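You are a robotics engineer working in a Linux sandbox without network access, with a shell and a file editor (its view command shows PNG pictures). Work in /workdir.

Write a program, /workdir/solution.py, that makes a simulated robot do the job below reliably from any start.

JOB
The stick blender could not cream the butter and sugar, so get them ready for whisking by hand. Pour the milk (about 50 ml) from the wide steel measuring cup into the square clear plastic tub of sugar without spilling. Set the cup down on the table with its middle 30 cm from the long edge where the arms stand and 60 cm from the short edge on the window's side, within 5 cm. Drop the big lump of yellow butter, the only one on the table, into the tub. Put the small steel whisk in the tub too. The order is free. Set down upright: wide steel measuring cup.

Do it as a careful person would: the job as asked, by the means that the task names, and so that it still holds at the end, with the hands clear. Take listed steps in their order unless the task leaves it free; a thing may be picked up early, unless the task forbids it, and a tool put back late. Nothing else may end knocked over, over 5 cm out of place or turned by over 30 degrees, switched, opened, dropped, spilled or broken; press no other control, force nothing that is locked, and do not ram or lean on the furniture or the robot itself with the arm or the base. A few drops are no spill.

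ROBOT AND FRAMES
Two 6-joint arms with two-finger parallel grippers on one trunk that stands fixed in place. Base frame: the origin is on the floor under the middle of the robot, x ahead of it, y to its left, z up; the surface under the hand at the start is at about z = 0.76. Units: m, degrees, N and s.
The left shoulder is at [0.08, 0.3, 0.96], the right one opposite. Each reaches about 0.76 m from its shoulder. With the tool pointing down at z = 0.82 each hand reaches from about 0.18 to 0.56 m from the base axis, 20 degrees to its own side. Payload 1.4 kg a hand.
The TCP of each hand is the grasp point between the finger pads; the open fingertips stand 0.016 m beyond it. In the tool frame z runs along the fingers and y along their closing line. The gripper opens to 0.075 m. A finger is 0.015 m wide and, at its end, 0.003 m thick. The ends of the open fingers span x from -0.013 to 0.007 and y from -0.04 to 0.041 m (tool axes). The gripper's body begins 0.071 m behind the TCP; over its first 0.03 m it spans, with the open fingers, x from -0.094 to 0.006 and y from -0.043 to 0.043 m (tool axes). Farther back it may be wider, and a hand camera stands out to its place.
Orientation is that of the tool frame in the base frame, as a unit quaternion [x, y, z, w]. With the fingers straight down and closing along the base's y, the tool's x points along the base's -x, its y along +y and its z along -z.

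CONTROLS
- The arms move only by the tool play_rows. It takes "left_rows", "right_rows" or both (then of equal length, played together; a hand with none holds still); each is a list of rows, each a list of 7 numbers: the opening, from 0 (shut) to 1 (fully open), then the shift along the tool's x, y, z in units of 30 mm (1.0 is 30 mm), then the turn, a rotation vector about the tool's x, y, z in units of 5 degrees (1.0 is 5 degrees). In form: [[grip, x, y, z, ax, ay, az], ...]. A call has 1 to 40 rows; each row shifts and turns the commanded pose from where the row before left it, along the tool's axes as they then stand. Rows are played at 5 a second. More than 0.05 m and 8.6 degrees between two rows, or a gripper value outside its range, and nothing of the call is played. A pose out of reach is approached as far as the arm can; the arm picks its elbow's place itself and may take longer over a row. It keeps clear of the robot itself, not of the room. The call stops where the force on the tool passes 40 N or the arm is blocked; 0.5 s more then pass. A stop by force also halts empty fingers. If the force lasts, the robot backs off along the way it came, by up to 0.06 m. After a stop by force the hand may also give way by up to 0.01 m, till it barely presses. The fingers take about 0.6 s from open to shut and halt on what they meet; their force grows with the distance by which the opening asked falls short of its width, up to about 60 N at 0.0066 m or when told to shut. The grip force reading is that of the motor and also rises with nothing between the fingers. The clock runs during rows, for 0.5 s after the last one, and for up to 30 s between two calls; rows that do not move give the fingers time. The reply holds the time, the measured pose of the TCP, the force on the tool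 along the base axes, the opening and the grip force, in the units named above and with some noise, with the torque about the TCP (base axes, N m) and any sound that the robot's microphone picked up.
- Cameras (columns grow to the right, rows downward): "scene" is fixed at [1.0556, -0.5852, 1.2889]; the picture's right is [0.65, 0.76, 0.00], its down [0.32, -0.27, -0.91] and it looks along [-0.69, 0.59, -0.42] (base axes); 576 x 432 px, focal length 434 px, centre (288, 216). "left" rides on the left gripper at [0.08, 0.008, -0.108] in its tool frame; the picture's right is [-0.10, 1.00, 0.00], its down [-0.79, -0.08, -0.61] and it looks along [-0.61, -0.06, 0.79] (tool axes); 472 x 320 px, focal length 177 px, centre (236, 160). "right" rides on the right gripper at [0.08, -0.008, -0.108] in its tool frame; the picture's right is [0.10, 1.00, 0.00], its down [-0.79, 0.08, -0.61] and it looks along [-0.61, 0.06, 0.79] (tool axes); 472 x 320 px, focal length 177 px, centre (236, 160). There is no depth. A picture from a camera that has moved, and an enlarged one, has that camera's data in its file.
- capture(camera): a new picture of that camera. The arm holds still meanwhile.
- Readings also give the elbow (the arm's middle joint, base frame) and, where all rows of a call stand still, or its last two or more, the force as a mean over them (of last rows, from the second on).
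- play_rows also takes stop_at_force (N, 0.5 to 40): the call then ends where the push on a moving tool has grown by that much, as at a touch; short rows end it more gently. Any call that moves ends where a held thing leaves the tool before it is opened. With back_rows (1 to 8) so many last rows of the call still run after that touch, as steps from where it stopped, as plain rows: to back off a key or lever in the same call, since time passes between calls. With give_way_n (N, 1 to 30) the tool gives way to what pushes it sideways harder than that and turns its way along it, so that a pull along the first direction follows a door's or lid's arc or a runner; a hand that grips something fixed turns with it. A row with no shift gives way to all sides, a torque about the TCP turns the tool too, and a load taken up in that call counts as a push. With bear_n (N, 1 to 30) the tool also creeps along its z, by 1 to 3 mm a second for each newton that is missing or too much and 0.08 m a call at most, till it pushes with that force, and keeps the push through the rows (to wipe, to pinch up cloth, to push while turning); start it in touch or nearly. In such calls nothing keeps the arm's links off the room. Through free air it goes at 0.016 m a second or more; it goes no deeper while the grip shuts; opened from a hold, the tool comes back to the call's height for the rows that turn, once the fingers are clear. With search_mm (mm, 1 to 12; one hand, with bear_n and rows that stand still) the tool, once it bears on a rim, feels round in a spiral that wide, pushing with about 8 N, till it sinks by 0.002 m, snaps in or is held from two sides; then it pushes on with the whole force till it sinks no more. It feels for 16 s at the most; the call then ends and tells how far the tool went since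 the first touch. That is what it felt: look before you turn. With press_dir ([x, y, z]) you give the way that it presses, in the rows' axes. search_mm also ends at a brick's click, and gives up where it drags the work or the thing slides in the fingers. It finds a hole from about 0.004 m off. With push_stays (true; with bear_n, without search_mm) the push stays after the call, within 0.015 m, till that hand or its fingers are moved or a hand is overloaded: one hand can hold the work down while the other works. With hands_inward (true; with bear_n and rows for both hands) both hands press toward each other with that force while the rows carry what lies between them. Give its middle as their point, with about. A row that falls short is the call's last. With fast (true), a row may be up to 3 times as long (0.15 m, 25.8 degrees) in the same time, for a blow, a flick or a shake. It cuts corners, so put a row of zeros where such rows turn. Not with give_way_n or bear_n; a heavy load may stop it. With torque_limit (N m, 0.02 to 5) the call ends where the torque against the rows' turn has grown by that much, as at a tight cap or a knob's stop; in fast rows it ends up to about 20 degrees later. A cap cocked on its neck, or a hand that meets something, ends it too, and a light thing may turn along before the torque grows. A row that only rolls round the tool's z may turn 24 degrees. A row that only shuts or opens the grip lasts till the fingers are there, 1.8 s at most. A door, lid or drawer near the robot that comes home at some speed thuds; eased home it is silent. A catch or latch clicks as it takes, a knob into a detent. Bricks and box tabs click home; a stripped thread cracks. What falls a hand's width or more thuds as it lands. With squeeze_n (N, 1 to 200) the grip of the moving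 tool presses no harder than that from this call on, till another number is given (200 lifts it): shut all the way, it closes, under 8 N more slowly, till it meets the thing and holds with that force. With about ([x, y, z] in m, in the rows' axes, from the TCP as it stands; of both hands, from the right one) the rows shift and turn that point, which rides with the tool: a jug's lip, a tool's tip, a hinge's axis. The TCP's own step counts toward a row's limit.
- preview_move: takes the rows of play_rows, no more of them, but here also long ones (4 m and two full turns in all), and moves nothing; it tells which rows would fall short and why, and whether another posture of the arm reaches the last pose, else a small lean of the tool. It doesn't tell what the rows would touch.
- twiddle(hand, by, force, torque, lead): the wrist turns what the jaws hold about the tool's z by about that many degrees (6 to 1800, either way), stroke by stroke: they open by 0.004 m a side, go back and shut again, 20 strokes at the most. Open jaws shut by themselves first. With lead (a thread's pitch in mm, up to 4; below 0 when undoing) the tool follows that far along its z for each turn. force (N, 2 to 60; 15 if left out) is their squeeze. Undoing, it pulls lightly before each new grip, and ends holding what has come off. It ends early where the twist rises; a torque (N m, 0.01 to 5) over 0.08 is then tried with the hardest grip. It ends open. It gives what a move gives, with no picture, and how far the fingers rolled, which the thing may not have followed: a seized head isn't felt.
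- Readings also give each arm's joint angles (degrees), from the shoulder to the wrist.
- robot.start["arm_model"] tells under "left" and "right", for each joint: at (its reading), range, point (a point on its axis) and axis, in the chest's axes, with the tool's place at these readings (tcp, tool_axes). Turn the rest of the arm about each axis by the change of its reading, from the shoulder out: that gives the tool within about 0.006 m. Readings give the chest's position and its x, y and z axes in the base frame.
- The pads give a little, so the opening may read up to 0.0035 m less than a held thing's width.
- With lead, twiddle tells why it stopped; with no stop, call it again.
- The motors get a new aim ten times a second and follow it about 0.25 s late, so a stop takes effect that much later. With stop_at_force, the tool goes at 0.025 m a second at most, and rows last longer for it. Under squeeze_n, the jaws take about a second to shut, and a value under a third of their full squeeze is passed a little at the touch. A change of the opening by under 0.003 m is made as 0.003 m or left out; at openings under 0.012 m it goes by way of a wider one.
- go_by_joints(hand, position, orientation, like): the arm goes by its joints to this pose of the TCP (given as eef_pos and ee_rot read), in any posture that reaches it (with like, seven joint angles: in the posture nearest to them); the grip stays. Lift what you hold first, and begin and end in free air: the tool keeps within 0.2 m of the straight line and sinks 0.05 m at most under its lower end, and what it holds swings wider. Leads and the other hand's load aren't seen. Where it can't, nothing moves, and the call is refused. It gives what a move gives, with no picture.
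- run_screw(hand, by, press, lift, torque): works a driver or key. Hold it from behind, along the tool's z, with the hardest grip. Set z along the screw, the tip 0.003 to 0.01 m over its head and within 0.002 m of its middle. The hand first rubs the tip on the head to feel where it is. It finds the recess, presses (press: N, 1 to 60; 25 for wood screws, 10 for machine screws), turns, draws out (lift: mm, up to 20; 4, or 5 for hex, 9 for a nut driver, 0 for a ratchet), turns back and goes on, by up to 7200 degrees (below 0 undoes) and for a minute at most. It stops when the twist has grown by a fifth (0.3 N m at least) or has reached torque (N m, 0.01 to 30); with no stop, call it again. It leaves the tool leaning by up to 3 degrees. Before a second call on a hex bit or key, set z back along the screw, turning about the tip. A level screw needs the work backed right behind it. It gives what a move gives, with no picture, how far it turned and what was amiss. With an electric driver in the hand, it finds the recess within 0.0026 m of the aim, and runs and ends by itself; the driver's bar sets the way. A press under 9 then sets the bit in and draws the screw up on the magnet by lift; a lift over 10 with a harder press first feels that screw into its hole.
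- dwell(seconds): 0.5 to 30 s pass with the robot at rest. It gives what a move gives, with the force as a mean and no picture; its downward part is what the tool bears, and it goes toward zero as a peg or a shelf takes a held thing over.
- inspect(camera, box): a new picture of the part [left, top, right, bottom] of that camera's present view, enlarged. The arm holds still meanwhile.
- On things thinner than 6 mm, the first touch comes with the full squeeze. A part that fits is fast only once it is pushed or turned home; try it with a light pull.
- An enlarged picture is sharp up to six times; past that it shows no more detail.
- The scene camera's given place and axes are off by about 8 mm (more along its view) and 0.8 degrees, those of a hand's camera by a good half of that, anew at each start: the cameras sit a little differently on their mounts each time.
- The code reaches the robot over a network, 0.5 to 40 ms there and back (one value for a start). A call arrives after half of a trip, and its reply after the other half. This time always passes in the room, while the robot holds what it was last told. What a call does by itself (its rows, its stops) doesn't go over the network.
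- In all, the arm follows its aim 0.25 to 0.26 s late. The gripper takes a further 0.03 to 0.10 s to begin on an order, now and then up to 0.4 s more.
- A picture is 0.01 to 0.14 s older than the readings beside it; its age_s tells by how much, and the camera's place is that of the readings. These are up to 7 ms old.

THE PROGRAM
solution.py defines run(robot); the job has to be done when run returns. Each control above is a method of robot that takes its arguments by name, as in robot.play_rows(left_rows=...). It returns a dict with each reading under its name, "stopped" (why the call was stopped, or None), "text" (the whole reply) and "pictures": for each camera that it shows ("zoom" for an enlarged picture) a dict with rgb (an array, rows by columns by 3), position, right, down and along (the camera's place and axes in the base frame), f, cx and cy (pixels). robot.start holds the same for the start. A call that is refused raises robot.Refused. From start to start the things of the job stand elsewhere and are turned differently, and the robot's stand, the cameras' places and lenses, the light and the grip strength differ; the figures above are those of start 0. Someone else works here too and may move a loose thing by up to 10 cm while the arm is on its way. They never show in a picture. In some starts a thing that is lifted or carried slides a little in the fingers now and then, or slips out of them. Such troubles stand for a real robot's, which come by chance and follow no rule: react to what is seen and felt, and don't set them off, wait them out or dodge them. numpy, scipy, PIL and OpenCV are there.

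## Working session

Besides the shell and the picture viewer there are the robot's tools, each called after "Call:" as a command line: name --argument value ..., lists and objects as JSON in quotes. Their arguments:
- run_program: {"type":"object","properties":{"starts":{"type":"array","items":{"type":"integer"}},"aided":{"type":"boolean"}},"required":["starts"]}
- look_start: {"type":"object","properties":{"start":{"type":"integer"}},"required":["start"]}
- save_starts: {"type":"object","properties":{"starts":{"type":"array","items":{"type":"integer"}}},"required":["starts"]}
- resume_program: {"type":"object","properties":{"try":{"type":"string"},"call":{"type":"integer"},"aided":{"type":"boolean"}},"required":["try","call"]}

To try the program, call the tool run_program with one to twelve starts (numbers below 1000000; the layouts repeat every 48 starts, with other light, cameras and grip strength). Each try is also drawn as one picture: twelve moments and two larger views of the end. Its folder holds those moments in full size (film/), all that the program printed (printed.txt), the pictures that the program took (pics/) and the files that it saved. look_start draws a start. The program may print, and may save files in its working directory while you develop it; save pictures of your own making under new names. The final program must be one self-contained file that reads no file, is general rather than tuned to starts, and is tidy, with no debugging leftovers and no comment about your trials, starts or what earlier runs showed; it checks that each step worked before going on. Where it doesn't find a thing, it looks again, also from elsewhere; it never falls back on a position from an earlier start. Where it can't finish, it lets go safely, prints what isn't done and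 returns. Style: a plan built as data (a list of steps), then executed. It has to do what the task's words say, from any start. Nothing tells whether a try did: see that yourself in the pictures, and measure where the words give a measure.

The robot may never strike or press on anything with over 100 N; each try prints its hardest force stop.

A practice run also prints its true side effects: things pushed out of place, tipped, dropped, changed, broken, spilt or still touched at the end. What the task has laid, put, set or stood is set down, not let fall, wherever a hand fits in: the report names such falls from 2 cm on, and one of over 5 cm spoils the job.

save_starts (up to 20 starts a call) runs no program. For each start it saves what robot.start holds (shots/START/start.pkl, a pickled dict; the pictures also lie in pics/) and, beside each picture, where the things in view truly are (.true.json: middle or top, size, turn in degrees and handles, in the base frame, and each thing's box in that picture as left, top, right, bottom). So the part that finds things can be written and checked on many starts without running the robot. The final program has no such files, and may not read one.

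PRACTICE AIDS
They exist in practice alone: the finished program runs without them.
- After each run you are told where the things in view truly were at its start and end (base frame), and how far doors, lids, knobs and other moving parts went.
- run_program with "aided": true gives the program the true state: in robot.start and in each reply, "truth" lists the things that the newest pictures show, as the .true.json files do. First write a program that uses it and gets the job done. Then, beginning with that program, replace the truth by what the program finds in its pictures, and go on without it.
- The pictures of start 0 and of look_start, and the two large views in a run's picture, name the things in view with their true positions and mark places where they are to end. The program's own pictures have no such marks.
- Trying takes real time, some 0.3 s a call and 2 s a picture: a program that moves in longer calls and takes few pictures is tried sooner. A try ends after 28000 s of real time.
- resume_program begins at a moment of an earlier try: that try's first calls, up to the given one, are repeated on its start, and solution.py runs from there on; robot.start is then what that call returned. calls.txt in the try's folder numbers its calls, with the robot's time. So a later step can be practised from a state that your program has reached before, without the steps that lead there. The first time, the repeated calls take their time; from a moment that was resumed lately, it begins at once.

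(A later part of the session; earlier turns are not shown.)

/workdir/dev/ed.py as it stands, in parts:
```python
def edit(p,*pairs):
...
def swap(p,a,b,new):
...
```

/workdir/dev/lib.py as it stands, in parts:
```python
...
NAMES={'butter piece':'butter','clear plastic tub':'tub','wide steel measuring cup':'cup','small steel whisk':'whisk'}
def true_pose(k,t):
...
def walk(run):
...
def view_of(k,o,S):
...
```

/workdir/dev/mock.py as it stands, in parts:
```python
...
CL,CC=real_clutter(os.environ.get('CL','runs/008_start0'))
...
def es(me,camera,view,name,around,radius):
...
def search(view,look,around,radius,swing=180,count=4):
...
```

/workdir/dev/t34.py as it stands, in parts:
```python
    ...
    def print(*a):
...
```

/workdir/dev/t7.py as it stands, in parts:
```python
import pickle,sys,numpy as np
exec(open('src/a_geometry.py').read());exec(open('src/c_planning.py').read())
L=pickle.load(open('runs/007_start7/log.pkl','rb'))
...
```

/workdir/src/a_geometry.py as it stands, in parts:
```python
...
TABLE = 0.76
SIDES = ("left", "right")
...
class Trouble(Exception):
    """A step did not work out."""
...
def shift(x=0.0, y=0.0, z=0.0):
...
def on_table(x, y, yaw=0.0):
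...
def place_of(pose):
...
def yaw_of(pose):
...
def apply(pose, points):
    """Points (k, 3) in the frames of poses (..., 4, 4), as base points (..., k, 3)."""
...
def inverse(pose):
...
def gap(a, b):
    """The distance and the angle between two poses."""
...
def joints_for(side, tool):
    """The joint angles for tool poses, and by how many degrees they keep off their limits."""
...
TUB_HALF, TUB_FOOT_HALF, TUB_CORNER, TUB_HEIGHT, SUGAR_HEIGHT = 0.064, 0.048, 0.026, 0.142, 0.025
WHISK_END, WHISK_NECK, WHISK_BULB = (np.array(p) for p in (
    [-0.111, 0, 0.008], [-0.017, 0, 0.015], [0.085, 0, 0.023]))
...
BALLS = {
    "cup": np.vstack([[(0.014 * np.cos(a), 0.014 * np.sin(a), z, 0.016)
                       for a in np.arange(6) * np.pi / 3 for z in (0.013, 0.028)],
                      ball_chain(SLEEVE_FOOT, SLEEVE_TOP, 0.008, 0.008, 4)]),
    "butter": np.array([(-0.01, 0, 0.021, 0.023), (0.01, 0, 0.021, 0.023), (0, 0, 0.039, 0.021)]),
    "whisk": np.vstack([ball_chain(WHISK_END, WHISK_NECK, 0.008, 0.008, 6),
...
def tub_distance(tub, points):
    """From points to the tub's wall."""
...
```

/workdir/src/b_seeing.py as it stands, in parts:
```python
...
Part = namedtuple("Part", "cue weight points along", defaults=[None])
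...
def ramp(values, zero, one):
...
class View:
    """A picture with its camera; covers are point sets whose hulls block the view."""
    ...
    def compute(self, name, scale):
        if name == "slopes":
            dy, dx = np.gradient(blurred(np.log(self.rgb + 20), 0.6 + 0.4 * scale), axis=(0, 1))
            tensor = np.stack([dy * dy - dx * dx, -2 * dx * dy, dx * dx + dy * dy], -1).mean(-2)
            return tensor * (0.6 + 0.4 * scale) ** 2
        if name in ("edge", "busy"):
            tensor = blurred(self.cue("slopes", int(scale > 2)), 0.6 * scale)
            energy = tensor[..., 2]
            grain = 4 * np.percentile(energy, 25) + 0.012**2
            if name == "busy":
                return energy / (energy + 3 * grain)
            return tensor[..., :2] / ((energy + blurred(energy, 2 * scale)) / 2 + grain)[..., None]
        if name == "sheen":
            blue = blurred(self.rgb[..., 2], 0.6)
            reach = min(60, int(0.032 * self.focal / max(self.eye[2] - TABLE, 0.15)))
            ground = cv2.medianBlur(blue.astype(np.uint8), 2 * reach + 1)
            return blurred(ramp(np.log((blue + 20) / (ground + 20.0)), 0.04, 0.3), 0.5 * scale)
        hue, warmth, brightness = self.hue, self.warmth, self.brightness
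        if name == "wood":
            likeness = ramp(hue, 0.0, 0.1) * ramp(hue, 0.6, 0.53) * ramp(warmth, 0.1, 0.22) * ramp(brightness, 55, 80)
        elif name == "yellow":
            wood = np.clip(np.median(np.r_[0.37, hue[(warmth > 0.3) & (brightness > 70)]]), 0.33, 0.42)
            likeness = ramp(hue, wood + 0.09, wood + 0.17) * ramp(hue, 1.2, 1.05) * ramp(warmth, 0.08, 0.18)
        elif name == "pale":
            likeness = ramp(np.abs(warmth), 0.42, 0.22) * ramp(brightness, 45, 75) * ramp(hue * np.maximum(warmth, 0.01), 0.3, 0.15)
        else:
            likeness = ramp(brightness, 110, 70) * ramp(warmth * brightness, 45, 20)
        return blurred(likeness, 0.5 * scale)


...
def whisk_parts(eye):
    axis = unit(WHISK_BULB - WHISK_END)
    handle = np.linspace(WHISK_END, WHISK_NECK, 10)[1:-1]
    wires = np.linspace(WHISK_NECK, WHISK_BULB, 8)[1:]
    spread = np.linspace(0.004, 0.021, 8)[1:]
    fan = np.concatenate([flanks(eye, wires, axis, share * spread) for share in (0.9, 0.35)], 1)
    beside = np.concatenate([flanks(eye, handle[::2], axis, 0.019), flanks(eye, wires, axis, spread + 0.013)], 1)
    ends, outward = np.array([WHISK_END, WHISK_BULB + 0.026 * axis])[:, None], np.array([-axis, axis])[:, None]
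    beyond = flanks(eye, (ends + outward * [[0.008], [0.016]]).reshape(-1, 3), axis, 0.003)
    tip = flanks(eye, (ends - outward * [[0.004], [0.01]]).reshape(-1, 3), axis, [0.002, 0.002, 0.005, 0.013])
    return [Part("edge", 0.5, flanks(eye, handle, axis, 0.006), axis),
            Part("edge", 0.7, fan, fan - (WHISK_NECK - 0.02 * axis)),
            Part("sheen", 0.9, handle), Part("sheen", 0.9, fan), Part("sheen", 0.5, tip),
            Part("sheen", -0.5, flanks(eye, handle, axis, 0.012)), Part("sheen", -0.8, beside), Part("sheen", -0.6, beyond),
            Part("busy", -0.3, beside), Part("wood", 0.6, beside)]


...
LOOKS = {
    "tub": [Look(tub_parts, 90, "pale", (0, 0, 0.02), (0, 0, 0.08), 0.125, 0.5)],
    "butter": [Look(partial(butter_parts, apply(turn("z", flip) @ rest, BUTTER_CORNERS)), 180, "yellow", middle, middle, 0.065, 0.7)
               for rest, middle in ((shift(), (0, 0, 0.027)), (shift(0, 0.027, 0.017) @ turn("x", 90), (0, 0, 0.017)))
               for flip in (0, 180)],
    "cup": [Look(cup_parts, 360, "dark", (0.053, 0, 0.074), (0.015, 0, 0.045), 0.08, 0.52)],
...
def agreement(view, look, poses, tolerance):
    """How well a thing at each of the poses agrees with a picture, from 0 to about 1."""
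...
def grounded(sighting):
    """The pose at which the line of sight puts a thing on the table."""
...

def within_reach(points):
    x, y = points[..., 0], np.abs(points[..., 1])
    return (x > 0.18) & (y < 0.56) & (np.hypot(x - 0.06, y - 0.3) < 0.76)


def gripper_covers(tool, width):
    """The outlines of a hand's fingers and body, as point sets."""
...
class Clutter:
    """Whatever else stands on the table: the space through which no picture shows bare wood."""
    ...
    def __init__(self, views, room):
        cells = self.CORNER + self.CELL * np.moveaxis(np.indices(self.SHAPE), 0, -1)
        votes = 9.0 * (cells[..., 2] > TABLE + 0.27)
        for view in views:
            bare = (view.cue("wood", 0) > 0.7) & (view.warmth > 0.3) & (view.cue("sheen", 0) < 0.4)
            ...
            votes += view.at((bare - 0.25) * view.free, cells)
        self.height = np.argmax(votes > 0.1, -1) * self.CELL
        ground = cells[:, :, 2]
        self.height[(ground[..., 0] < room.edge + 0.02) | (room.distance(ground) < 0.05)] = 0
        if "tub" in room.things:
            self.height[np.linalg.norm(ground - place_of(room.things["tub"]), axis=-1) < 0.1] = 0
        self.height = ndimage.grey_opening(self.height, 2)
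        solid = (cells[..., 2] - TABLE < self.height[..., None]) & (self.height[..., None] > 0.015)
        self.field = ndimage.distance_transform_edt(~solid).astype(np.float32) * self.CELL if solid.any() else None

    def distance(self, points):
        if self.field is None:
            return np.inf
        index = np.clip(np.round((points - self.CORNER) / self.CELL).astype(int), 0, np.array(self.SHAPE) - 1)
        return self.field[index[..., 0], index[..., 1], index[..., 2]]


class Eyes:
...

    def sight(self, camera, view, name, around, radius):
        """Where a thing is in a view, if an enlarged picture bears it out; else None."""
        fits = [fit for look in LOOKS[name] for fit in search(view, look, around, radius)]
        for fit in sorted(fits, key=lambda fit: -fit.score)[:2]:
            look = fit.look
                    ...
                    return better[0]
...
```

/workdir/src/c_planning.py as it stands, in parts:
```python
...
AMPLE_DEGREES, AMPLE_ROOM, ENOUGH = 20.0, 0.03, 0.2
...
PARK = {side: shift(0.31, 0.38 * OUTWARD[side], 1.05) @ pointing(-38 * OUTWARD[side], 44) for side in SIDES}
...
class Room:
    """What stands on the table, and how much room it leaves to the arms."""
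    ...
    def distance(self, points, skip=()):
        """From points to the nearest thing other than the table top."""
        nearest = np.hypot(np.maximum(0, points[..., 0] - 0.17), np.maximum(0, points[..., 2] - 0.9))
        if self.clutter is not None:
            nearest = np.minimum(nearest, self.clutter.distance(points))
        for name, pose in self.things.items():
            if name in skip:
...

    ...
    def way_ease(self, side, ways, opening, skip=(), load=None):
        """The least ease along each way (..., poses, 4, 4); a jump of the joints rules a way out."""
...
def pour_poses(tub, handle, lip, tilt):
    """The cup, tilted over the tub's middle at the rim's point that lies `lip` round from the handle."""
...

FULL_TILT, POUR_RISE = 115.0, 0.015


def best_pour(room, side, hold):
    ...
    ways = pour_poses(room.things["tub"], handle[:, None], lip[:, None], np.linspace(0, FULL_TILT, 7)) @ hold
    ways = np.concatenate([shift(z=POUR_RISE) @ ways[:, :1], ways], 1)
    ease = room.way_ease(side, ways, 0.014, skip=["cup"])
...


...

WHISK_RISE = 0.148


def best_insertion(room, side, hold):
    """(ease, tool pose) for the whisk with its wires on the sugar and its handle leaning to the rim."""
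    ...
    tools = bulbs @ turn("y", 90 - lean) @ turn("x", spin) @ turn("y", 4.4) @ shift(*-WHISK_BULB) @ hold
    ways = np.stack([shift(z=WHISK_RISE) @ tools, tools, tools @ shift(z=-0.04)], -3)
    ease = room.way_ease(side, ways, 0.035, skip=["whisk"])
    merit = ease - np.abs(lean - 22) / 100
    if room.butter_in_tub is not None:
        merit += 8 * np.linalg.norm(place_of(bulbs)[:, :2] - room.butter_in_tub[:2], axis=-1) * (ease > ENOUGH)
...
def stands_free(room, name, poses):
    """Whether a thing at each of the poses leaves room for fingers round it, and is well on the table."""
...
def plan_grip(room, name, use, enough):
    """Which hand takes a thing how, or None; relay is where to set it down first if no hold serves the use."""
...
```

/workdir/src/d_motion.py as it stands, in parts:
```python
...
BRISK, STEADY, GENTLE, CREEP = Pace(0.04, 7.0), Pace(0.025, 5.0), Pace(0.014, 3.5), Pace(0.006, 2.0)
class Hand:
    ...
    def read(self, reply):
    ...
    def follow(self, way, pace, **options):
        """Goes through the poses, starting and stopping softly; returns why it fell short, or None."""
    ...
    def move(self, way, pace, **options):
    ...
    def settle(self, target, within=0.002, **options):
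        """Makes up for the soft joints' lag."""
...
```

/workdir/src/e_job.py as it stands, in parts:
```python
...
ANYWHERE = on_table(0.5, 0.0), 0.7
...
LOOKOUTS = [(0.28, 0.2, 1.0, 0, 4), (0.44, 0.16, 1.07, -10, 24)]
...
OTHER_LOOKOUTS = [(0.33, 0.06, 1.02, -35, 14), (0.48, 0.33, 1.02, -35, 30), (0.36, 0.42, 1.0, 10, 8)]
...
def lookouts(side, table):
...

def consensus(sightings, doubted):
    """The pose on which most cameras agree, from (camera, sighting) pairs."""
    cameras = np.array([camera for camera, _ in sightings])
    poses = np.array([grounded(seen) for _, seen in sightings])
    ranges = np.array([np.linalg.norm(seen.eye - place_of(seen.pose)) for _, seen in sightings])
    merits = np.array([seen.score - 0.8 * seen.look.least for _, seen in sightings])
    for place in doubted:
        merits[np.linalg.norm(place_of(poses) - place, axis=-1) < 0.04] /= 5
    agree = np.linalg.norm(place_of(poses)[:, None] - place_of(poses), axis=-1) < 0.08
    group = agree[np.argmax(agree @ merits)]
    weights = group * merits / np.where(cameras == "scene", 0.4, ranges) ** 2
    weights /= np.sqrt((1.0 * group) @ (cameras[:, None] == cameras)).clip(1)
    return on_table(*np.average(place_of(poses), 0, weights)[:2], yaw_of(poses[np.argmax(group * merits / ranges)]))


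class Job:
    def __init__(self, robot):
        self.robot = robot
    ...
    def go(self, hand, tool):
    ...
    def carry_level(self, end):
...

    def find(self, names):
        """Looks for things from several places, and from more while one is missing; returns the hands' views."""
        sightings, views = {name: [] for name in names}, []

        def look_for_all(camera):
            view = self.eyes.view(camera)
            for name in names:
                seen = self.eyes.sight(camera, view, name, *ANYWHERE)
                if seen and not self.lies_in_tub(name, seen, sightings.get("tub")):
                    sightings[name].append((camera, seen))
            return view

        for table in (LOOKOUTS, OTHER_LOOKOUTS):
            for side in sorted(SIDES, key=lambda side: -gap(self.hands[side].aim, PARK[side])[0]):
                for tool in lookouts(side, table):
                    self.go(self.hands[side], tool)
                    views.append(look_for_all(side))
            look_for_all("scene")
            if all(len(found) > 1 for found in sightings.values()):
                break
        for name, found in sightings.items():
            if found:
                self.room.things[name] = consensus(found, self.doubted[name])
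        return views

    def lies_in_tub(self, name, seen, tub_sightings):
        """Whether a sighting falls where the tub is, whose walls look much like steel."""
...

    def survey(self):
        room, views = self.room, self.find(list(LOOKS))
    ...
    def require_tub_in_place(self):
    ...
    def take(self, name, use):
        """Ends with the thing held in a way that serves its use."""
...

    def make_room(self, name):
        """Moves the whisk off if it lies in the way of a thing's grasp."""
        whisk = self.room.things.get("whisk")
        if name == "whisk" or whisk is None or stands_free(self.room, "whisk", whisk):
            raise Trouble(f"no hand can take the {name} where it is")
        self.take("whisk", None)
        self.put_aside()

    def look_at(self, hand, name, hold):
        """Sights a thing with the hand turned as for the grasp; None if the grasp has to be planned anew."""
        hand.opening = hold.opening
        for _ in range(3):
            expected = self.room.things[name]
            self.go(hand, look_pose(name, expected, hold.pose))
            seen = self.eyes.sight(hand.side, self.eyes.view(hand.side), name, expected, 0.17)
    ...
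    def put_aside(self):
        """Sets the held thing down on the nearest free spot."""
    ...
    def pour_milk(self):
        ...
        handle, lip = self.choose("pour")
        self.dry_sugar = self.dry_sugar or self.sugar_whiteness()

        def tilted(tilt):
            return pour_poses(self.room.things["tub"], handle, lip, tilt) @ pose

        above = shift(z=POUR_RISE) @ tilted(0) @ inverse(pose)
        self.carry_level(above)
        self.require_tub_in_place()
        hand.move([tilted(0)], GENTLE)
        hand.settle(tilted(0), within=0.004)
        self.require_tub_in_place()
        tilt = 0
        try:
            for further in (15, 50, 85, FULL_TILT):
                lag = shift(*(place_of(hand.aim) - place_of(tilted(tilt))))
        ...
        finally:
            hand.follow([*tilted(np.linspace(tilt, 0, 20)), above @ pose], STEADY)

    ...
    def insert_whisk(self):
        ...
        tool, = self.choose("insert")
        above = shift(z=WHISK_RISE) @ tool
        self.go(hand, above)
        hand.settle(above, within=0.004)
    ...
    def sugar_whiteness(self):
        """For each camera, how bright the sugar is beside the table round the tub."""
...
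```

View /workdir/v/a.png

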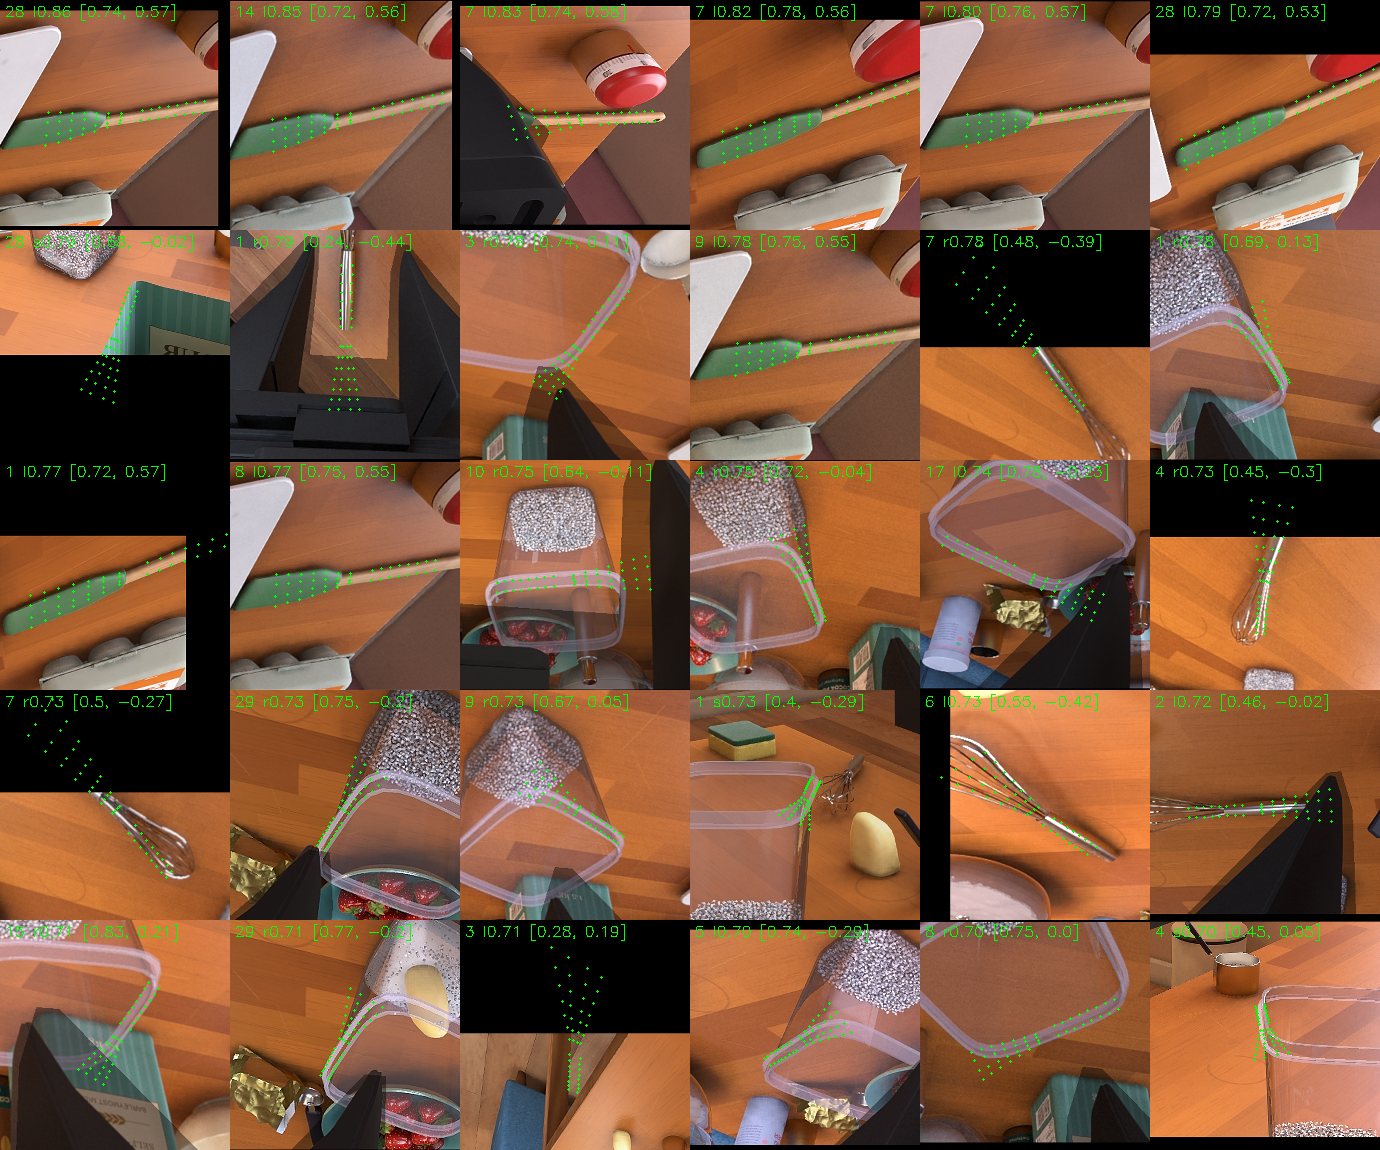

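```bash
cd /workdir && cat > dev/t39.py <<'EOF'
exec(open('dev/lib.py').read())
run,name,side,a,b=sys.argv[1],sys.argv[2],sys.argv[3],int(sys.argv[4]),int(sys.argv[5])
for i,n,k,o,S in walk(run):
    if a<=i<=b:
        seen=any(NAMES.get(t['name'])==name for t in o.get('truth',[]));t=S['T'][name]
        print(i,n[:4],k.get('tag','')[:26],'t',o.get('time'),'w',S['width'][side],'z',(S['tool'][side][2,3]-TABLE).round(3),*( ['in tool',(apply(inverse(S['tool'][side]),[t['centre']])[0]*1000).round(),'dz',round((t['centre'][2]-S['tool'][side][2,3])*1000),'tilt',t['tilt']] if seen else []))
EOF
python3 dev/t39.py runs/011_start10 cup left 128 165 | cut -c1-150; cat dev/ed.py
```

```text
128 play grasp cup take t 138.2 w 0.0504 z 0.076 in tool [-2. -4. 68.] dz -28 tilt 0
129 play grasp cup take t 139.3 w 0.0504 z 0.075 in tool [-2. -0. 64.] dz -27 tilt 0
130 play grasp cup take t 141.5 w 0.0504 z 0.06 in tool [-2.  3. 31.] dz -12 tilt 0
131 play grasp cup take t 142.6 w 0.0166 z 0.061 in tool [-1.  1. 31.] dz -13 tilt 0
132 play grasp cup take t 144.7 w 0.0154 z 0.084 in tool [14. -2. 34.] dz -28 tilt 2
133 capt follow_tub - choose pour_m t None w 0.0154 z 0.084 in tool [14. -2. 34.] dz -28 tilt 2
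134 capt follow_tub - views_of_tub  t None w 0.0154 z 0.084 in tool [14. -2. 34.] dz -28 tilt 2
135 capt views_of_tub - sugar_white t None w 0.0154 z 0.084 in tool [14. -2. 34.] dz -28 tilt 2
136 insp views_of_tub - sugar_white t None w 0.0154 z 0.084 in tool [14. -2. 34.] dz -28 tilt 2
137 capt views_of_tub - sugar_white t None w 0.0154 z 0.084 in tool [14. -2. 34.] dz -28 tilt 2
138 insp views_of_tub - sugar_white t None w 0.0154 z 0.084 in tool [14. -2. 34.] dz -28 tilt 2
139 play carry_level cup pour_milk t 151.9 w 0.0154 z 0.239 in tool [23.  1. 37.] dz -38 tilt 3
140 capt follow_tub - require_tub_i t None w 0.0154 z 0.239 in tool [23.  1. 37.] dz -38 tilt 3
141 play pour_milk - t 153.3 w 0.0154 z 0.229 in tool [22.  2. 37.] dz -37 tilt 3
142 play pour_milk - t 154.6 w 0.0154 z 0.23 in tool [23.  1. 36.] dz -37 tilt 3
143 play pour_milk - t 155.7 w 0.0154 z 0.234 in tool [23.  1. 37.] dz -38 tilt 3
144 capt follow_tub - require_tub_i t None w 0.0154 z 0.234 in tool [23.  1. 37.] dz -38 tilt 3
145 play pour_milk - t 158.4 w 0.0154 z 0.246 in tool [24. -1. 37.] dz -40 tilt 15
146 play pour_milk - t 162.9 w 0.0154 z 0.259 in tool [23.  3. 36.] dz -34 tilt 49
147 play pour_milk - t 167.5 w 0.0149 z 0.246 in tool [22.  5. 34.] dz -17 tilt 84
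148 play pour_milk - t 168.8 w 0.0149 z 0.235 in tool [22.  6. 34.] dz -18 tilt 84
149 play pour_milk - t 172.9 w 0.0149 z 0.225 in tool [19.  9. 33.] dz -3 tilt 111
150 dwel pour_milk - t 176.4 w 0.0149 z 0.225 in tool [18.  8. 33.] dz -3 tilt 111
151 play pour_milk - t 182.2 w 0.0149 z 0.229 in tool [21.  2. 38.] dz -37 tilt 3
152 capt follow_tub - views_of_tub  t None w 0.0149 z 0.229 in tool [21.  2. 38.] dz -37 tilt 3
153 capt views_of_tub - sugar_white t None w 0.0149 z 0.229 in tool [21.  2. 38.] dz -37 tilt 3
154 insp views_of_tub - sugar_white t None w 0.0149 z 0.229 in tool [21.  2. 38.] dz -37 tilt 3
155 capt views_of_tub - sugar_white t None w 0.0149 z 0.229 in tool [21.  2. 38.] dz -37 tilt 3
156 insp views_of_tub - sugar_white t None w 0.0149 z 0.229 in tool [21.  2. 38.] dz -37 tilt 3
157 play carry_level cup set_down s t 189.1 w 0.0149 z 0.086 in tool [15.  2. 34.] dz -29 tilt 3
158 play set_down cup stand_cup t 190.2 w 0.0149 z 0.084 in tool [14.  4. 35.] dz -29 tilt 3
159 play set_down cup stand_cup t 191.3 w 0.0149 z 0.083 in tool [15.  4. 35.] dz -29 tilt 3
160 play lower cup set_down stand_c t 193.0 w 0.0149 z 0.076 in tool [14.  4. 35.] dz -27 tilt 4
161 play lower cup set_down stand_c t 193.9 w 0.0149 z 0.075 in tool [13.  4. 35.] dz -26 tilt 5
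162 play lower cup set_down stand_c t 194.7 w 0.0149 z 0.076 in tool [13.  4. 35.] dz -27 tilt 5
163 play let_go cup set_down stand_ t 195.8 w 0.0499 z 0.071 in tool [ 6.  2. 41.] dz -23 tilt 0
164 play let_go cup set_down stand_ t 197.9 w 0.0499 z 0.097 in tool [ -1.   5. 109.] dz -49 tilt 0
165 play look_down_on - cup_is_at_g t 200.9 w 0.0499 z 0.188 in tool [ 29.  -8. 138.] dz -139 tilt 0
def edit(p,*pairs):
    s=open(p).read()
    for a,b in pairs:
        assert s.count(a)==1,(p,a,s.count(a))
        s=s.replace(a,b)
    open(p,'w').write(s)
def swap(p,a,b,new):
    s=open(p).read();i=s.index(a);j=s.index(b,i);open(p,'w').write(s[:i]+new+s[j:])
```

```bash
cd /workdir && python3 - <<'EOF'
import sys;sys.path.insert(0,'dev')
from ed import *
edit('src/b_seeing.py',
('''        elif name == "pale":''','''        elif name == "green":
            likeness = ramp(self.rgb[..., 1] - self.rgb[..., 0], 0, 20)
        elif name == "pale":'''),
('''            Part("busy", -0.3, beside), Part("wood", 0.6, beside)]''','''            Part("busy", -0.3, beside), Part("wood", 0.6, beside), Part("green", -2.0, fan)]'''))
EOF
cat > dev/t40.py <<'EOF'
exec(open('dev/lib.py').read())
D=sum([pickle.load(open(f'dev/t37_{k}.pkl','rb')) for k in(0,1)],[]);look=LOOKS['whisk'][0]
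tubs={}
for r in {d[0] for d in D}:
    for i,n,k,o,S in walk('runs/'+r):
        if 'tub' in S['T']: tubs[r]=true_pose('tub',S['T']['tub']);break
R=[]
for d in D:
    v=view_of(d[2],{'pictures':d[3]},d[4]);sc=agreement(v,look,d[5][None],.0012)[0]
    pts=apply(d[5],np.linspace(WHISK_END,WHISK_BULB,7));ray=pts-v.eye
    at=v.eye+ray*((TABLE+TUB_HEIGHT-.006-v.eye[2])/ray[:,2])[:,None]
    R.append((d[7],d[6],sc,np.median(tub_distance(tubs[d[0]],at))*1000,d[0],d[2]['camera'],d[8]))
T=[r for r in R if r[0]];F=[r for r in R if not r[0]]
print('true drop',np.percentile([r[1]-r[2] for r in T],[50,90,100]).round(3).tolist(),'rim dist',np.sort([r[3] for r in T])[:12].round())
print('false rim dist',np.sort([r[3] for r in F]).round())
for r in sorted(F,key=lambda r:-r[2]):
    if r[3]>18 and r[2]>.55: print(r[4],r[5],round(r[2],2),round(r[3]),r[6].round(2).tolist())
EOF
python3 dev/t40.py | cut -c1-400
```

```text
true drop [-0.001, -0.0, 0.001] rim dist [ 14.  45.  55.  61.  65.  65.  75.  85.  96.  96. 108. 114.]
false rim dist [ -2.  -1.   0.   0.   1.   1.   3.   3.   3.   3.   4.   5.   5.   5.   6.   6.   7.   7.   7.   8.   9.  10.  10.  13.  13.  13.  14.  16.  17.  19.  19.  19.  20.  21.  24.  29.  30.  31. 124.
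 134. 146. 151. 173. 177. 178. 192. 199. 201. 203. 214. 214. 226. 227. 239. 255. 259. 279. 287. 298. 302. 324. 336. 359. 367. 385. 388. 409. 420. 426. 453. 460. 462. 465. 474. 485. 503. 505. 515.
 526. 533. 534. 537. 541. 567. 573. 576. 611.]
010_start7 left 0.83 465 [0.74, 0.58]
010_start7 right 0.79 336 [0.48, -0.39]
010_start1 right 0.79 385 [0.24, -0.44]
010_start3 right 0.79 21 [0.74, 0.11]
011_start4 right 0.74 302 [0.45, -0.3]
010_start7 right 0.73 146 [0.5, -0.27]
010_start6 left 0.73 199 [0.55, -0.42]
011_start2 left 0.72 239 [0.46, -0.02]
010_start3 left 0.71 388 [0.28, 0.19]
011_start8 right 0.7 19 [0.75, 0.0]
011_start10 left 0.68 453 [0.53, 0.4]
011_start29 left 0.68 462 [0.6, 0.44]
010_start7 left 0.68 134 [0.46, -0.36]
011_start9 left 0.68 503 [0.79, 0.59]
011_start11 left 0.67 24 [0.62, -0.42]
011_start15 right 0.67 19 [0.83, 0.21]
010_start7 left 0.66 541 [0.78, 0.59]
010_start7 right 0.66 192 [0.51, -0.35]
010_start17 left 0.65 485 [0.58, 0.5]
011_start10 left 0.65 324 [0.84, 0.25]
011_start14 left 0.65 19 [0.68, -0.33]
011_start5 left 0.65 177 [0.57, -0.11]
011_start13 left 0.65 533 [0.58, 0.5]
011_start11 left 0.65 255 [0.34, -0.3]
011_start14 left 0.65 611 [0.76, 0.61]
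010_start28 left 0.64 30 [0.58, -0.28]
011_start15 left 0.64 426 [0.54, 0.44]
010_start17 right 0.63 124 [0.63, -0.06]
011_start15 left 0.63 226 [0.4, -0.33]
011_start8 left 0.63 173 [0.4, -0.31]
011_start10 scene 0.63 259 [0.29, -0.53]
011_start29 left 0.62 576 [0.61, 0.5]
010_start28 left 0.62 526 [0.74, 0.57]
011_start5 left 0.62 534 [0.59, 0.45]
011_start12 left 0.61 420 [0.29, 0.23]
011_start15 right 0.61 359 [0.43, -0.3]
011_start4 left 0.61 151 [0.45, -0.32]
011_start29 right 0.6 287 [0.4, -0.28]
011_start11 right 0.6 29 [0.68, -0.17]
010_start1 left 0.6 279 [0.57, 0.29]
011_start10 left 0.6 567 [0.5, 0.45]
011_start15 left 0.59 31 [0.82, -0.17]
011_start13 left 0.58 201 [0.53, -0.51]
011_start14 scene 0.58 20 [0.24, -0.27]
011_start14 left 0.58 515 [0.72, 0.56]
011_start2 right 0.58 367 [0.24, 0.17]
010_start17 left 0.57 178 [0.53, -0.51]
010_start28 scene 0.56 214 [0.68, -0.02]
011_start10 left 0.56 203 [0.77, -0.14]
```

```bash
cd /workdir && python3 - <<'EOF'
import sys;sys.path.insert(0,'dev')
from ed import *
edit('src/b_seeing.py',
('''def within_reach(points):''','''def is_credible(view, name, fit, tub):
    """Rules out fits in the tub or along its rim, which looks much like steel, and a whisk whose wires don't show."""
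    if name == "whisk" and view.at(view.free, apply(fit.pose, [WHISK_BULB]))[0] < 0.5:
        return False
    if tub is None or name == "tub":
        return True
    rays = apply(fit.pose, np.linspace(WHISK_END, WHISK_BULB, 7)) - view.eye
    at_rim = view.eye + rays * (TABLE + TUB_HEIGHT - view.eye[2]) / rays[:, 2:]
    return gap(tub, grounded(fit))[0] > 0.05 and (name != "whisk" or np.median(tub_distance(tub, at_rim)) > 0.03)


def within_reach(points):'''),
('''    def sight(self, camera, view, name, around, radius):''','''    def sight(self, camera, view, name, around, radius, tub=None):'''),
('''        fits = [fit for look in LOOKS[name] for fit in search(view, look, around, radius)]
''','''        fits = [fit for look in LOOKS[name] for fit in search(view, look, around, radius) if is_credible(view, name, fit, tub)]
'''))
swap('src/e_job.py','def consensus(','class Job','''def consensus(sightings, doubted):
    """The pose on which most cameras agree, from (camera, sighting) pairs, and whether they leave little doubt."""
    cameras = np.array([camera for camera, _ in sightings])
    poses = np.array([grounded(seen) for _, seen in sightings])
    ranges = np.array([np.linalg.norm(seen.eye - place_of(seen.pose)) for _, seen in sightings])
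    merits = np.array([seen.score - 0.9 * seen.look.least for _, seen in sightings]) ** 2
    for place in doubted:
        merits[np.linalg.norm(place_of(poses) - place, axis=-1) < 0.05] /= 8
    agree = np.linalg.norm(place_of(poses)[:, None] - place_of(poses), axis=-1) < 0.08
    group = agree[np.argmax(agree @ merits)]
    weights = group * np.sqrt(merits) / np.where(cameras == "scene", 0.4, ranges) ** 2
    weights /= np.sqrt((1.0 * group) @ (cameras[:, None] == cameras)).clip(1)
    yaw = yaw_of(poses[np.argmax(group * merits / ranges)])
    return on_table(*np.average(place_of(poses), 0, weights)[:2], yaw), group.sum() > 1 and group @ merits > 0.1


''')
swap('src/e_job.py','    def find(self','    def survey','''    def find(self, names):
        """Looks for things from several places, and from more while one is in doubt; returns the hands' views."""
        sightings, sure, views = {name: [] for name in names}, dict.fromkeys(names, False), []
        found = {name: pose for name, pose in self.room.things.items() if name not in names}

        def look_for_all(camera):
            view = self.eyes.view(camera)
            for name in names:
                seen = self.eyes.sight(camera, view, name, *ANYWHERE, tub=found.get("tub"))
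                if seen:
                    sightings[name].append((camera, seen))
                    found[name], sure[name] = consensus(sightings[name], self.doubted[name])
            return view

        for table in (LOOKOUTS, OTHER_LOOKOUTS):
            for side in sorted(SIDES, key=lambda side: -gap(self.hands[side].aim, PARK[side])[0]):
                for tool in lookouts(side, table):
                    self.go(self.hands[side], tool)
                    views.append(look_for_all(side))
            look_for_all("scene")
            if all(sure.values()):
                break
        self.room.things.update(found)
        return views

''')
swap('src/e_job.py','    def make_room(','    def look_at','''    def make_room(self, name):
        """Where no grasp is to be had: moves the whisk off if it lies in the way, or else looks again."""
        things = self.room.things
        if name != "whisk" and "whisk" in things and not stands_free(self.room, "whisk", things["whisk"]):
            self.take("whisk", None)
            self.put_aside()
            return
        before = things[name]
        self.doubted[name].append(place_of(before))
        self.find([name])
        if gap(before, things[name])[0] < 0.03:
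            raise Trouble(f"no hand can take the {name} where it is")

''')
edit('src/c_planning.py',
('''FULL_TILT, POUR_RISE = 115.0, 0.015
''','''FULL_TILT = 115.0

# How far a held thing keeps above its pose at the tub while it is brought there: at least, and if the arm can.
RISE = {"cup": (0.015, 0.04), "whisk": (0.148, 0.19)}


def rise_over(room, side, name, tool):
    """How high the arm can hold a thing above a tool pose at the tub."""
    rises = np.linspace(*RISE[name], 6)
    ease = np.minimum.accumulate(room.ease(side, shift(z=rises) @ tool, 0.016, skip=[name]))
    return rises[max(0, np.count_nonzero(ease > ENOUGH) - 1)]
'''),
('''shift(z=POUR_RISE) @ ways[:, :1]''','''shift(z=RISE["cup"][0]) @ ways[:, :1]'''),
('''WHISK_RISE = 0.148


''',''),
('''    ways = np.stack([shift(z=WHISK_RISE) @ tools, tools, tools @ shift(z=-0.04)], -3)
    ease = room.way_ease(side, ways, 0.035, skip=["whisk"])
    merit = ease - np.abs(lean - 22) / 100
''','''    least, ample = (shift(z=rise) @ tools for rise in RISE["whisk"])
    ease = room.way_ease(side, np.stack([least, tools, tools @ shift(z=-0.04)], -3), 0.035, skip=["whisk"])
    merit = ease - np.abs(lean - 22) / 100 + 0.3 * (joints_for(side, ample)[1] > ENOUGH * AMPLE_DEGREES) * (ease > ENOUGH)
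'''))
edit('src/e_job.py',
('''        def tilted(tilt):
            return pour_poses(self.room.things["tub"], handle, lip, tilt) @ pose

        above = shift(z=POUR_RISE) @ tilted(0) @ inverse(pose)
        self.carry_level(above)
        self.require_tub_in_place()
        hand.move([tilted(0)], GENTLE)
        hand.settle(tilted(0), within=0.004)
        self.require_tub_in_place()
        tilt = 0
        try:
            for further in (15, 50, 85, FULL_TILT):''','''        tub = self.room.things["tub"]
        rise = rise_over(self.room, hand.side, "cup", pour_poses(tub, handle, lip, 0) @ pose)

        def tilted(tilt):
            return shift(z=np.interp(tilt, [0, 40], [rise, 0])) @ pour_poses(tub, handle, lip, tilt) @ pose

        self.carry_level(tilted(0) @ inverse(pose))
        hand.settle(tilted(0), within=0.004)
        self.require_tub_in_place()
        tilt = 0
        try:
            for further in (15, 50, 85, FULL_TILT):'''),
('''            hand.follow([*tilted(np.linspace(tilt, 0, 20)), above @ pose], STEADY)''','''            hand.follow(tilted(np.linspace(tilt, 0, 20)), STEADY)'''),
('''        above = shift(z=WHISK_RISE) @ tool
''','''        above = shift(z=rise_over(self.room, hand.side, "whisk", tool)) @ tool
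'''),
('''        self.dry_sugar = self.dry_sugar or self.sugar_whiteness()

        tub =''','''        self.dry_sugar = self.dry_sugar or self.sugar_whiteness()
        tub ='''))
EOF
cat dev/mock.py | cut -c1-230; cat dev/mockall.sh
```

```text
import sys,time,os,traceback
sys.path.insert(0,'/workdir/dev')
exec(open('dev/lib.py').read())
from reg import truth,corner
def real_clutter(run):
    vs=[];
    for i,n,k,o,S in walk(run):
        if n=='capture' and k['camera']!='scene' and re.match(r'(find|survey)',k['tag']):
            vs.append(View(o['pictures'][k['camera']],[c for s in SIDES for c in gripper_covers(S['tool'][s],S['width'][s])]));last=S
    r=Room();r.edge=last['corner'][0];r.things={k:true_pose(k,t) for k,t in last['T'].items()}
    return Clutter(vs,r),last['corner']
CL,CC=real_clutter(os.environ.get('CL','runs/008_start0'))
class Shifted:
    def __init__(s,c): s.d=np.r_[CC-c[:2],0]
    def distance(s,p): return CL.distance(p+s.d)
class Fake:
    class Refused(Exception): pass
    def __init__(s,st,seed,disturb):
        T=truth(st);s.c=corner(T);s.rng=np.random.default_rng(seed)
        s.things={NAMES[n]:true_pose(NAMES[n],t) for n,t in T.items() if n in NAMES}
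        s.tool={sd:shift(.398,.302*OUTWARD[sd],.885)@pointing(0,0) for sd in SIDES};s.w={sd:.075 for sd in SIDES};s.held={};s.t=0;s.log=[];s.disturb=disturb
        s.start=s.reply()
    def reply(s,stopped=None):
        o={'stopped':stopped}
        for sd in SIDES:
            o[sd+'_eef_pos']=place_of(s.tool[sd]).tolist();o[sd+'_ee_rot']=Rotation.from_matrix(s.tool[sd][:3,:3]).as_quat().tolist();o[sd+'_width']=s.w[sd];o[sd+'_joint angles']=[0]*7;o[sd+'_contact_force']=[0,0,0]
        return o
    def play_rows(s,left_rows=None,right_rows=None,**k):
        sd='left' if left_rows else 'right';rows=left_rows or right_rows;assert len(rows)<=40
        for r in rows:
            assert np.linalg.norm(r[1:4])*.03<=.05 and np.linalg.norm(r[4:])*5<=8.6,r
            P=shift(*np.array(r[1:4])*.03);P[:3,:3]=Rotation.from_rotvec(np.array(r[4:])*5,degrees=True).as_matrix();n=s.tool[sd]@P;s.t+=.2
            if joints_for(sd,n)[1]<-3: s.log.append('UNREACH');return s.reply('out of reach')
            if 'stop_at_force' in k and sd in s.held and (n@inverse(s.held[sd][1]))[2,3]<TABLE-.002 and s.held[sd][0]=='cup': return s.reply('force')
            s.tool[sd]=n
            if sd in s.held: s.things[s.held[sd][0]]=n@inverse(s.held[sd][1])
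        g=rows[-1][0]*.075;s.t+=.5
        if g==0 and sd not in s.held:
            s.w[sd]=0
            for nm in('butter','cup','whisk'):
                b=apply(s.things[nm],BALLS[nm][:,:3]);d=np.linalg.norm(b-place_of(s.tool[sd]),axis=1)
                if d.min()<.022: s.held[sd]=(nm,inverse(s.things[nm])@s.tool[sd]);s.w[sd]={'butter':.034,'whisk':.014}.get(nm,.014 if d.argmin()>11 else .058)
        elif g>0:
            s.w[sd]=g
            if sd in s.held:
                nm=s.held.pop(sd)[0];P=s.things[nm]
                if gap(on_table(*place_of(P)[:2]),s.things['tub'])[0]<.06: s.things[nm]=shift(9,9,0);s.log.append(nm+' in')
                else: s.things[nm]=on_table(*place_of(P)[:2],yaw_of(P));s.log.append(f'{nm} down')
        return s.reply()
    def go_by_joints(s,**k): return s.reply()
    def dwell(s,seconds): s.t+=seconds;return s.reply()
    def maybe_move(s,nm,p):
        if s.disturb and s.rng.random()<p:
            for _ in range(50):
                a=s.rng.uniform(0,6.28);P=shift(*s.rng.uniform(.04,.1)*np.array([np.cos(a),np.sin(a)]))@s.things[nm]@turn('z',s.rng.uniform(-20,20))
                r=Room();r.things={k:v for k,v in s.things.items() if k!=nm};r.clutter=Shifted(s.c);B=BALLS.get(nm,np.array([[0,0,.07,.075]]));c=apply(P,B[:,:3])
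                if (r.distance(c)-B[:,3]).min()>.025 and (c[:,0]-B[:,3]).min()>s.c[0]+.01: s.things[nm]=P;s.log.append('MOVED '+nm);return
class FV:
    def __init__(s,e): s.eye=e
def ev(me,camera,box=None):
    me.robot.t+=.3
    return FV(np.array([1.05,-.58,1.29]) if camera=='scene' else apply(me.hands[camera].tool,[CAMERA_IN_TOOL])[0])
def es(me,camera,view,name,around,radius):
    R=me.robot;P=R.things[name]
    if gap(P,around)[0]>radius: return None
    return Sighting(shift(*R.rng.normal(0,.003,2))@P@turn('z',R.rng.normal(0,2)),.9,view.eye,LOOKS[name][0])
Eyes.view=ev;Eyes.sight=es
def search(view,look,around,radius,swing=180,count=4):
    name=[n for n in LOOKS if any(look is l for l in LOOKS[n])][0];P=F.things[name]
    return [Sighting(P,.9,view.eye,look)] if gap(P,around)[0]<radius+.012 else []
def table_edge(view,inside,outward,span,length): return -F.c[0] if outward[0] else F.c[1]
Clutter=lambda v,r:Shifted(F.c)
Job.butter_is_in_tub=lambda j:'butter in' in F.log
Job.whisk_is_in_tub=lambda j:'whisk in' in F.log
Job.sugar_whiteness=lambda j:{'scene':1+j.poured}
PLAN[:]=[st._replace(check=getattr(Job,st.check.__name__)) for st in PLAN]
_ci=Job.close_in
def ci(j,hand,name,*a): F.maybe_move(name,.2);return _ci(j,hand,name,*a)
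Job.close_in=ci
_ch=Job.choose
def ch(j,use): v=_ch(j,use);F.maybe_move('tub',.1);return v
Job.choose=ch
if __name__=='__main__':
  for st in eval(sys.argv[1]):
    F=Fake(st,st+int(sys.argv[2])*100,int(sys.argv[2]));t=time.time();out=[];pr=print;print=lambda *a:F.log.append('"'+' '.join(a)+'"')
    try: run(F)
    except Exception: F.log.append(' | '.join(traceback.format_exc().strip().split(chr(10))[-4:]))
    print=pr;print(st,f'robot {F.t:.0f}s cpu {time.time()-t:.0f}s',((place_of(F.things['cup'])[:2]-F.c[:2]-[.3,-.6])*1000).round(),'; '.join(F.log),flush=True)
cd /workdir; export OMP_NUM_THREADS=1 OPENBLAS_NUM_THREADS=1
(python3 dev/mock.py 'range(0,36)' $1 > v/m0.txt 2>&1 &  python3 dev/mock.py 'range(0,36)' $2 > v/m1.txt 2>&1; wait); cat v/m0.txt v/m1.txt | sed 's/"All done."/OK/; s/butter/b/g; s/whisk/w/g; s/"[^"]*tub has been moved"/TM/g' | grep '"\|UNREACH\|Error' | cut -c1-330 | head -6; cat v/m0.txt v/m1.txt | grep -c 'All done'
```

```bash
cd /workdir && cat > dev/t41.py <<'EOF'
exec(open('dev/lib.py').read())
for run in ['runs/011_start14','runs/011_start8','runs/011_start5','runs/010_start17']:
    vs=[]
    for i,n,k,o,S in walk(run):
        if n=='capture' and k['camera']!='scene' and re.match(r'(find - survey|survey)',k['tag']):
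            vs.append(View(o['pictures'][k['camera']],[c for s in SIDES for c in gripper_covers(S['tool'][s],S['width'][s])]));last=S
    for nm,use in(('whisk','insert'),('cup','pour'),('butter','drop')):
        r=Room();r.edge=last['corner'][0];A={k:true_pose(k,t) for k,t in last['T'].items()};r.things={k:v for k,v in A.items() if k!=nm}
        r.clutter=Clutter(vs,r);r.things=A
        g=plan_grip(r,nm,use,ENOUGH/4)
        print(run,nm,'ghost dist',(r.clutter.distance(apply(A[nm],BALLS[nm][:,:3])).min()*1000).round(),g is not None)
EOF
python3 dev/t41.py
```

```text
Traceback (most recent call last):
  File "/workdir/dev/t41.py", line 10, in <module>
    g=plan_grip(r,nm,use,ENOUGH/4)
  File "/workdir/src/c_planning.py", line 234, in plan_grip
    serves = np.array([use_ease(room, use, side, hold.pose) if hold.serves and (ease > 0 or hold.liking > 0.89) else -1.0
                       ~~~~~~~~^^^^^^^^^^^^^^^^^^^^^^^^^^^^
  File "/workdir/src/c_planning.py", line 210, in use_ease
    return USES[use](room, side, hold)[0] if use else 1.0
           ~~~~~~~~~^^^^^^^^^^^^^^^^^^
  File "/workdir/src/c_planning.py", line 202, in best_insertion
    best = np.argmax(merit + joints_for(side, ways)[1].min(-1) / 400)
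                                              ^^^^
NameError: name 'ways' is not defined
```

```bash
cd /workdir && python3 - <<'EOF'
import sys;sys.path.insert(0,'dev')
from ed import *
edit('src/c_planning.py',
('''    ease = room.way_ease(side, np.stack([least, tools, tools @ shift(z=-0.04)], -3), 0.035, skip=["whisk"])
''','''    ways = np.stack([least, tools, tools @ shift(z=-0.04)], -3)
    ease = room.way_ease(side, ways, 0.035, skip=["whisk"])
'''))
edit('dev/mock.py',('def es(me,camera,view,name,around,radius):','def es(me,camera,view,name,around,radius,tub=None):'))
EOF
python3 dev/t41.py
```

```text
runs/011_start14 whisk ghost dist 45.0 True
runs/011_start14 cup ghost dist 0.0 True
runs/011_start14 butter ghost dist 0.0 True
runs/011_start8 whisk ghost dist 0.0 True
runs/011_start8 cup ghost dist 0.0 True
runs/011_start8 butter ghost dist 0.0 True
runs/011_start5 whisk ghost dist 0.0 True
runs/011_start5 cup ghost dist 0.0 True
runs/011_start5 butter ghost dist 0.0 False
runs/010_start17 whisk ghost dist 0.0 True
runs/010_start17 cup ghost dist 0.0 True
runs/010_start17 butter ghost dist 0.0 False
```

```bash
cd /workdir && python3 - <<'EOF'
import sys;sys.path.insert(0,'dev')
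from ed import *
swap('src/b_seeing.py','''        self.height = np.argmax(votes''','''    def distance(self, points):
        if self.field''','''        self.height = np.argmax(votes > 0.1, -1) * self.CELL
        self.ground, self.field = cells[:, :, 2], None
        self.leave_out(room)

    def leave_out(self, room):
        """Takes the job's own things out of the clutter; returns whether any of them was in it."""
        own = (self.ground[..., 0] < room.edge + 0.02) | (room.thing_distance(self.ground) < 0.05)
        own |= np.linalg.norm(self.ground - place_of(room.things["tub"]), axis=-1) < 0.1
        changed = self.height[own].any()
        self.height = ndimage.grey_opening(self.height * ~own, 2)
        solid = (np.arange(self.SHAPE[2]) * self.CELL < self.height[..., None]) & (self.height[..., None] > 0.015)
        self.field = ndimage.distance_transform_edt(~solid).astype(np.float32) * self.CELL if solid.any() else None
        return changed

''')
edit('src/c_planning.py',
('''        """From points to the nearest thing other than the table top."""
        nearest = np.hypot(np.maximum(0, points[..., 0] - 0.17), np.maximum(0, points[..., 2] - 0.9))
        if self.clutter is not None:
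            nearest = np.minimum(nearest, self.clutter.distance(points))
''','''        """From points to the nearest obstacle other than the table top."""
        nearest = self.thing_distance(points, skip)
        return nearest if self.clutter is None else np.minimum(nearest, self.clutter.distance(points))

    def thing_distance(self, points, skip=()):
        """From points to the robot's stand or the nearest of the job's things."""
        nearest = np.hypot(np.maximum(0, points[..., 0] - 0.17), np.maximum(0, points[..., 2] - 0.9))
'''))
edit('src/e_job.py',('''        if gap(before, things[name])[0] < 0.03:
''','''        if gap(before, things[name])[0] < 0.03 and not self.room.clutter.leave_out(self.room):
'''))
edit('dev/mock.py',('''    def distance(s,p): return CL.distance(p+s.d)
''','''    def distance(s,p): return CL.distance(p+s.d)
    def leave_out(s,r): return False
'''))
EOF
time sh dev/mockall.sh 0 1; head -8 v/m0.txt | cut -c1-150
```

```text
72
0 robot 216s cpu 2s [8. 6.] butter in; cup down; cup down; whisk down; whisk in; "All done."
1 robot 217s cpu 2s [8. 6.] butter in; cup down; cup down; whisk down; whisk in; "All done."
2 robot 184s cpu 1s [8. 6.] butter in; cup down; cup down; whisk in; "All done."
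3 robot 182s cpu 1s [ 9. -5.] butter in; cup down; cup down; whisk in; "All done."
4 robot 182s cpu 1s [8. 6.] butter in; cup down; cup down; whisk in; "All done."
5 robot 160s cpu 1s [8. 6.] butter in; cup down; whisk in; "All done."
6 robot 206s cpu 2s [8. 6.] butter in; cup down; cup down; whisk down; whisk in; "All done."
7 robot 180s cpu 1s [8. 6.] butter in; cup down; cup down; whisk in; "All done."
real	1m6.938s
user	2m1.774s
sys	0m0.698s
```

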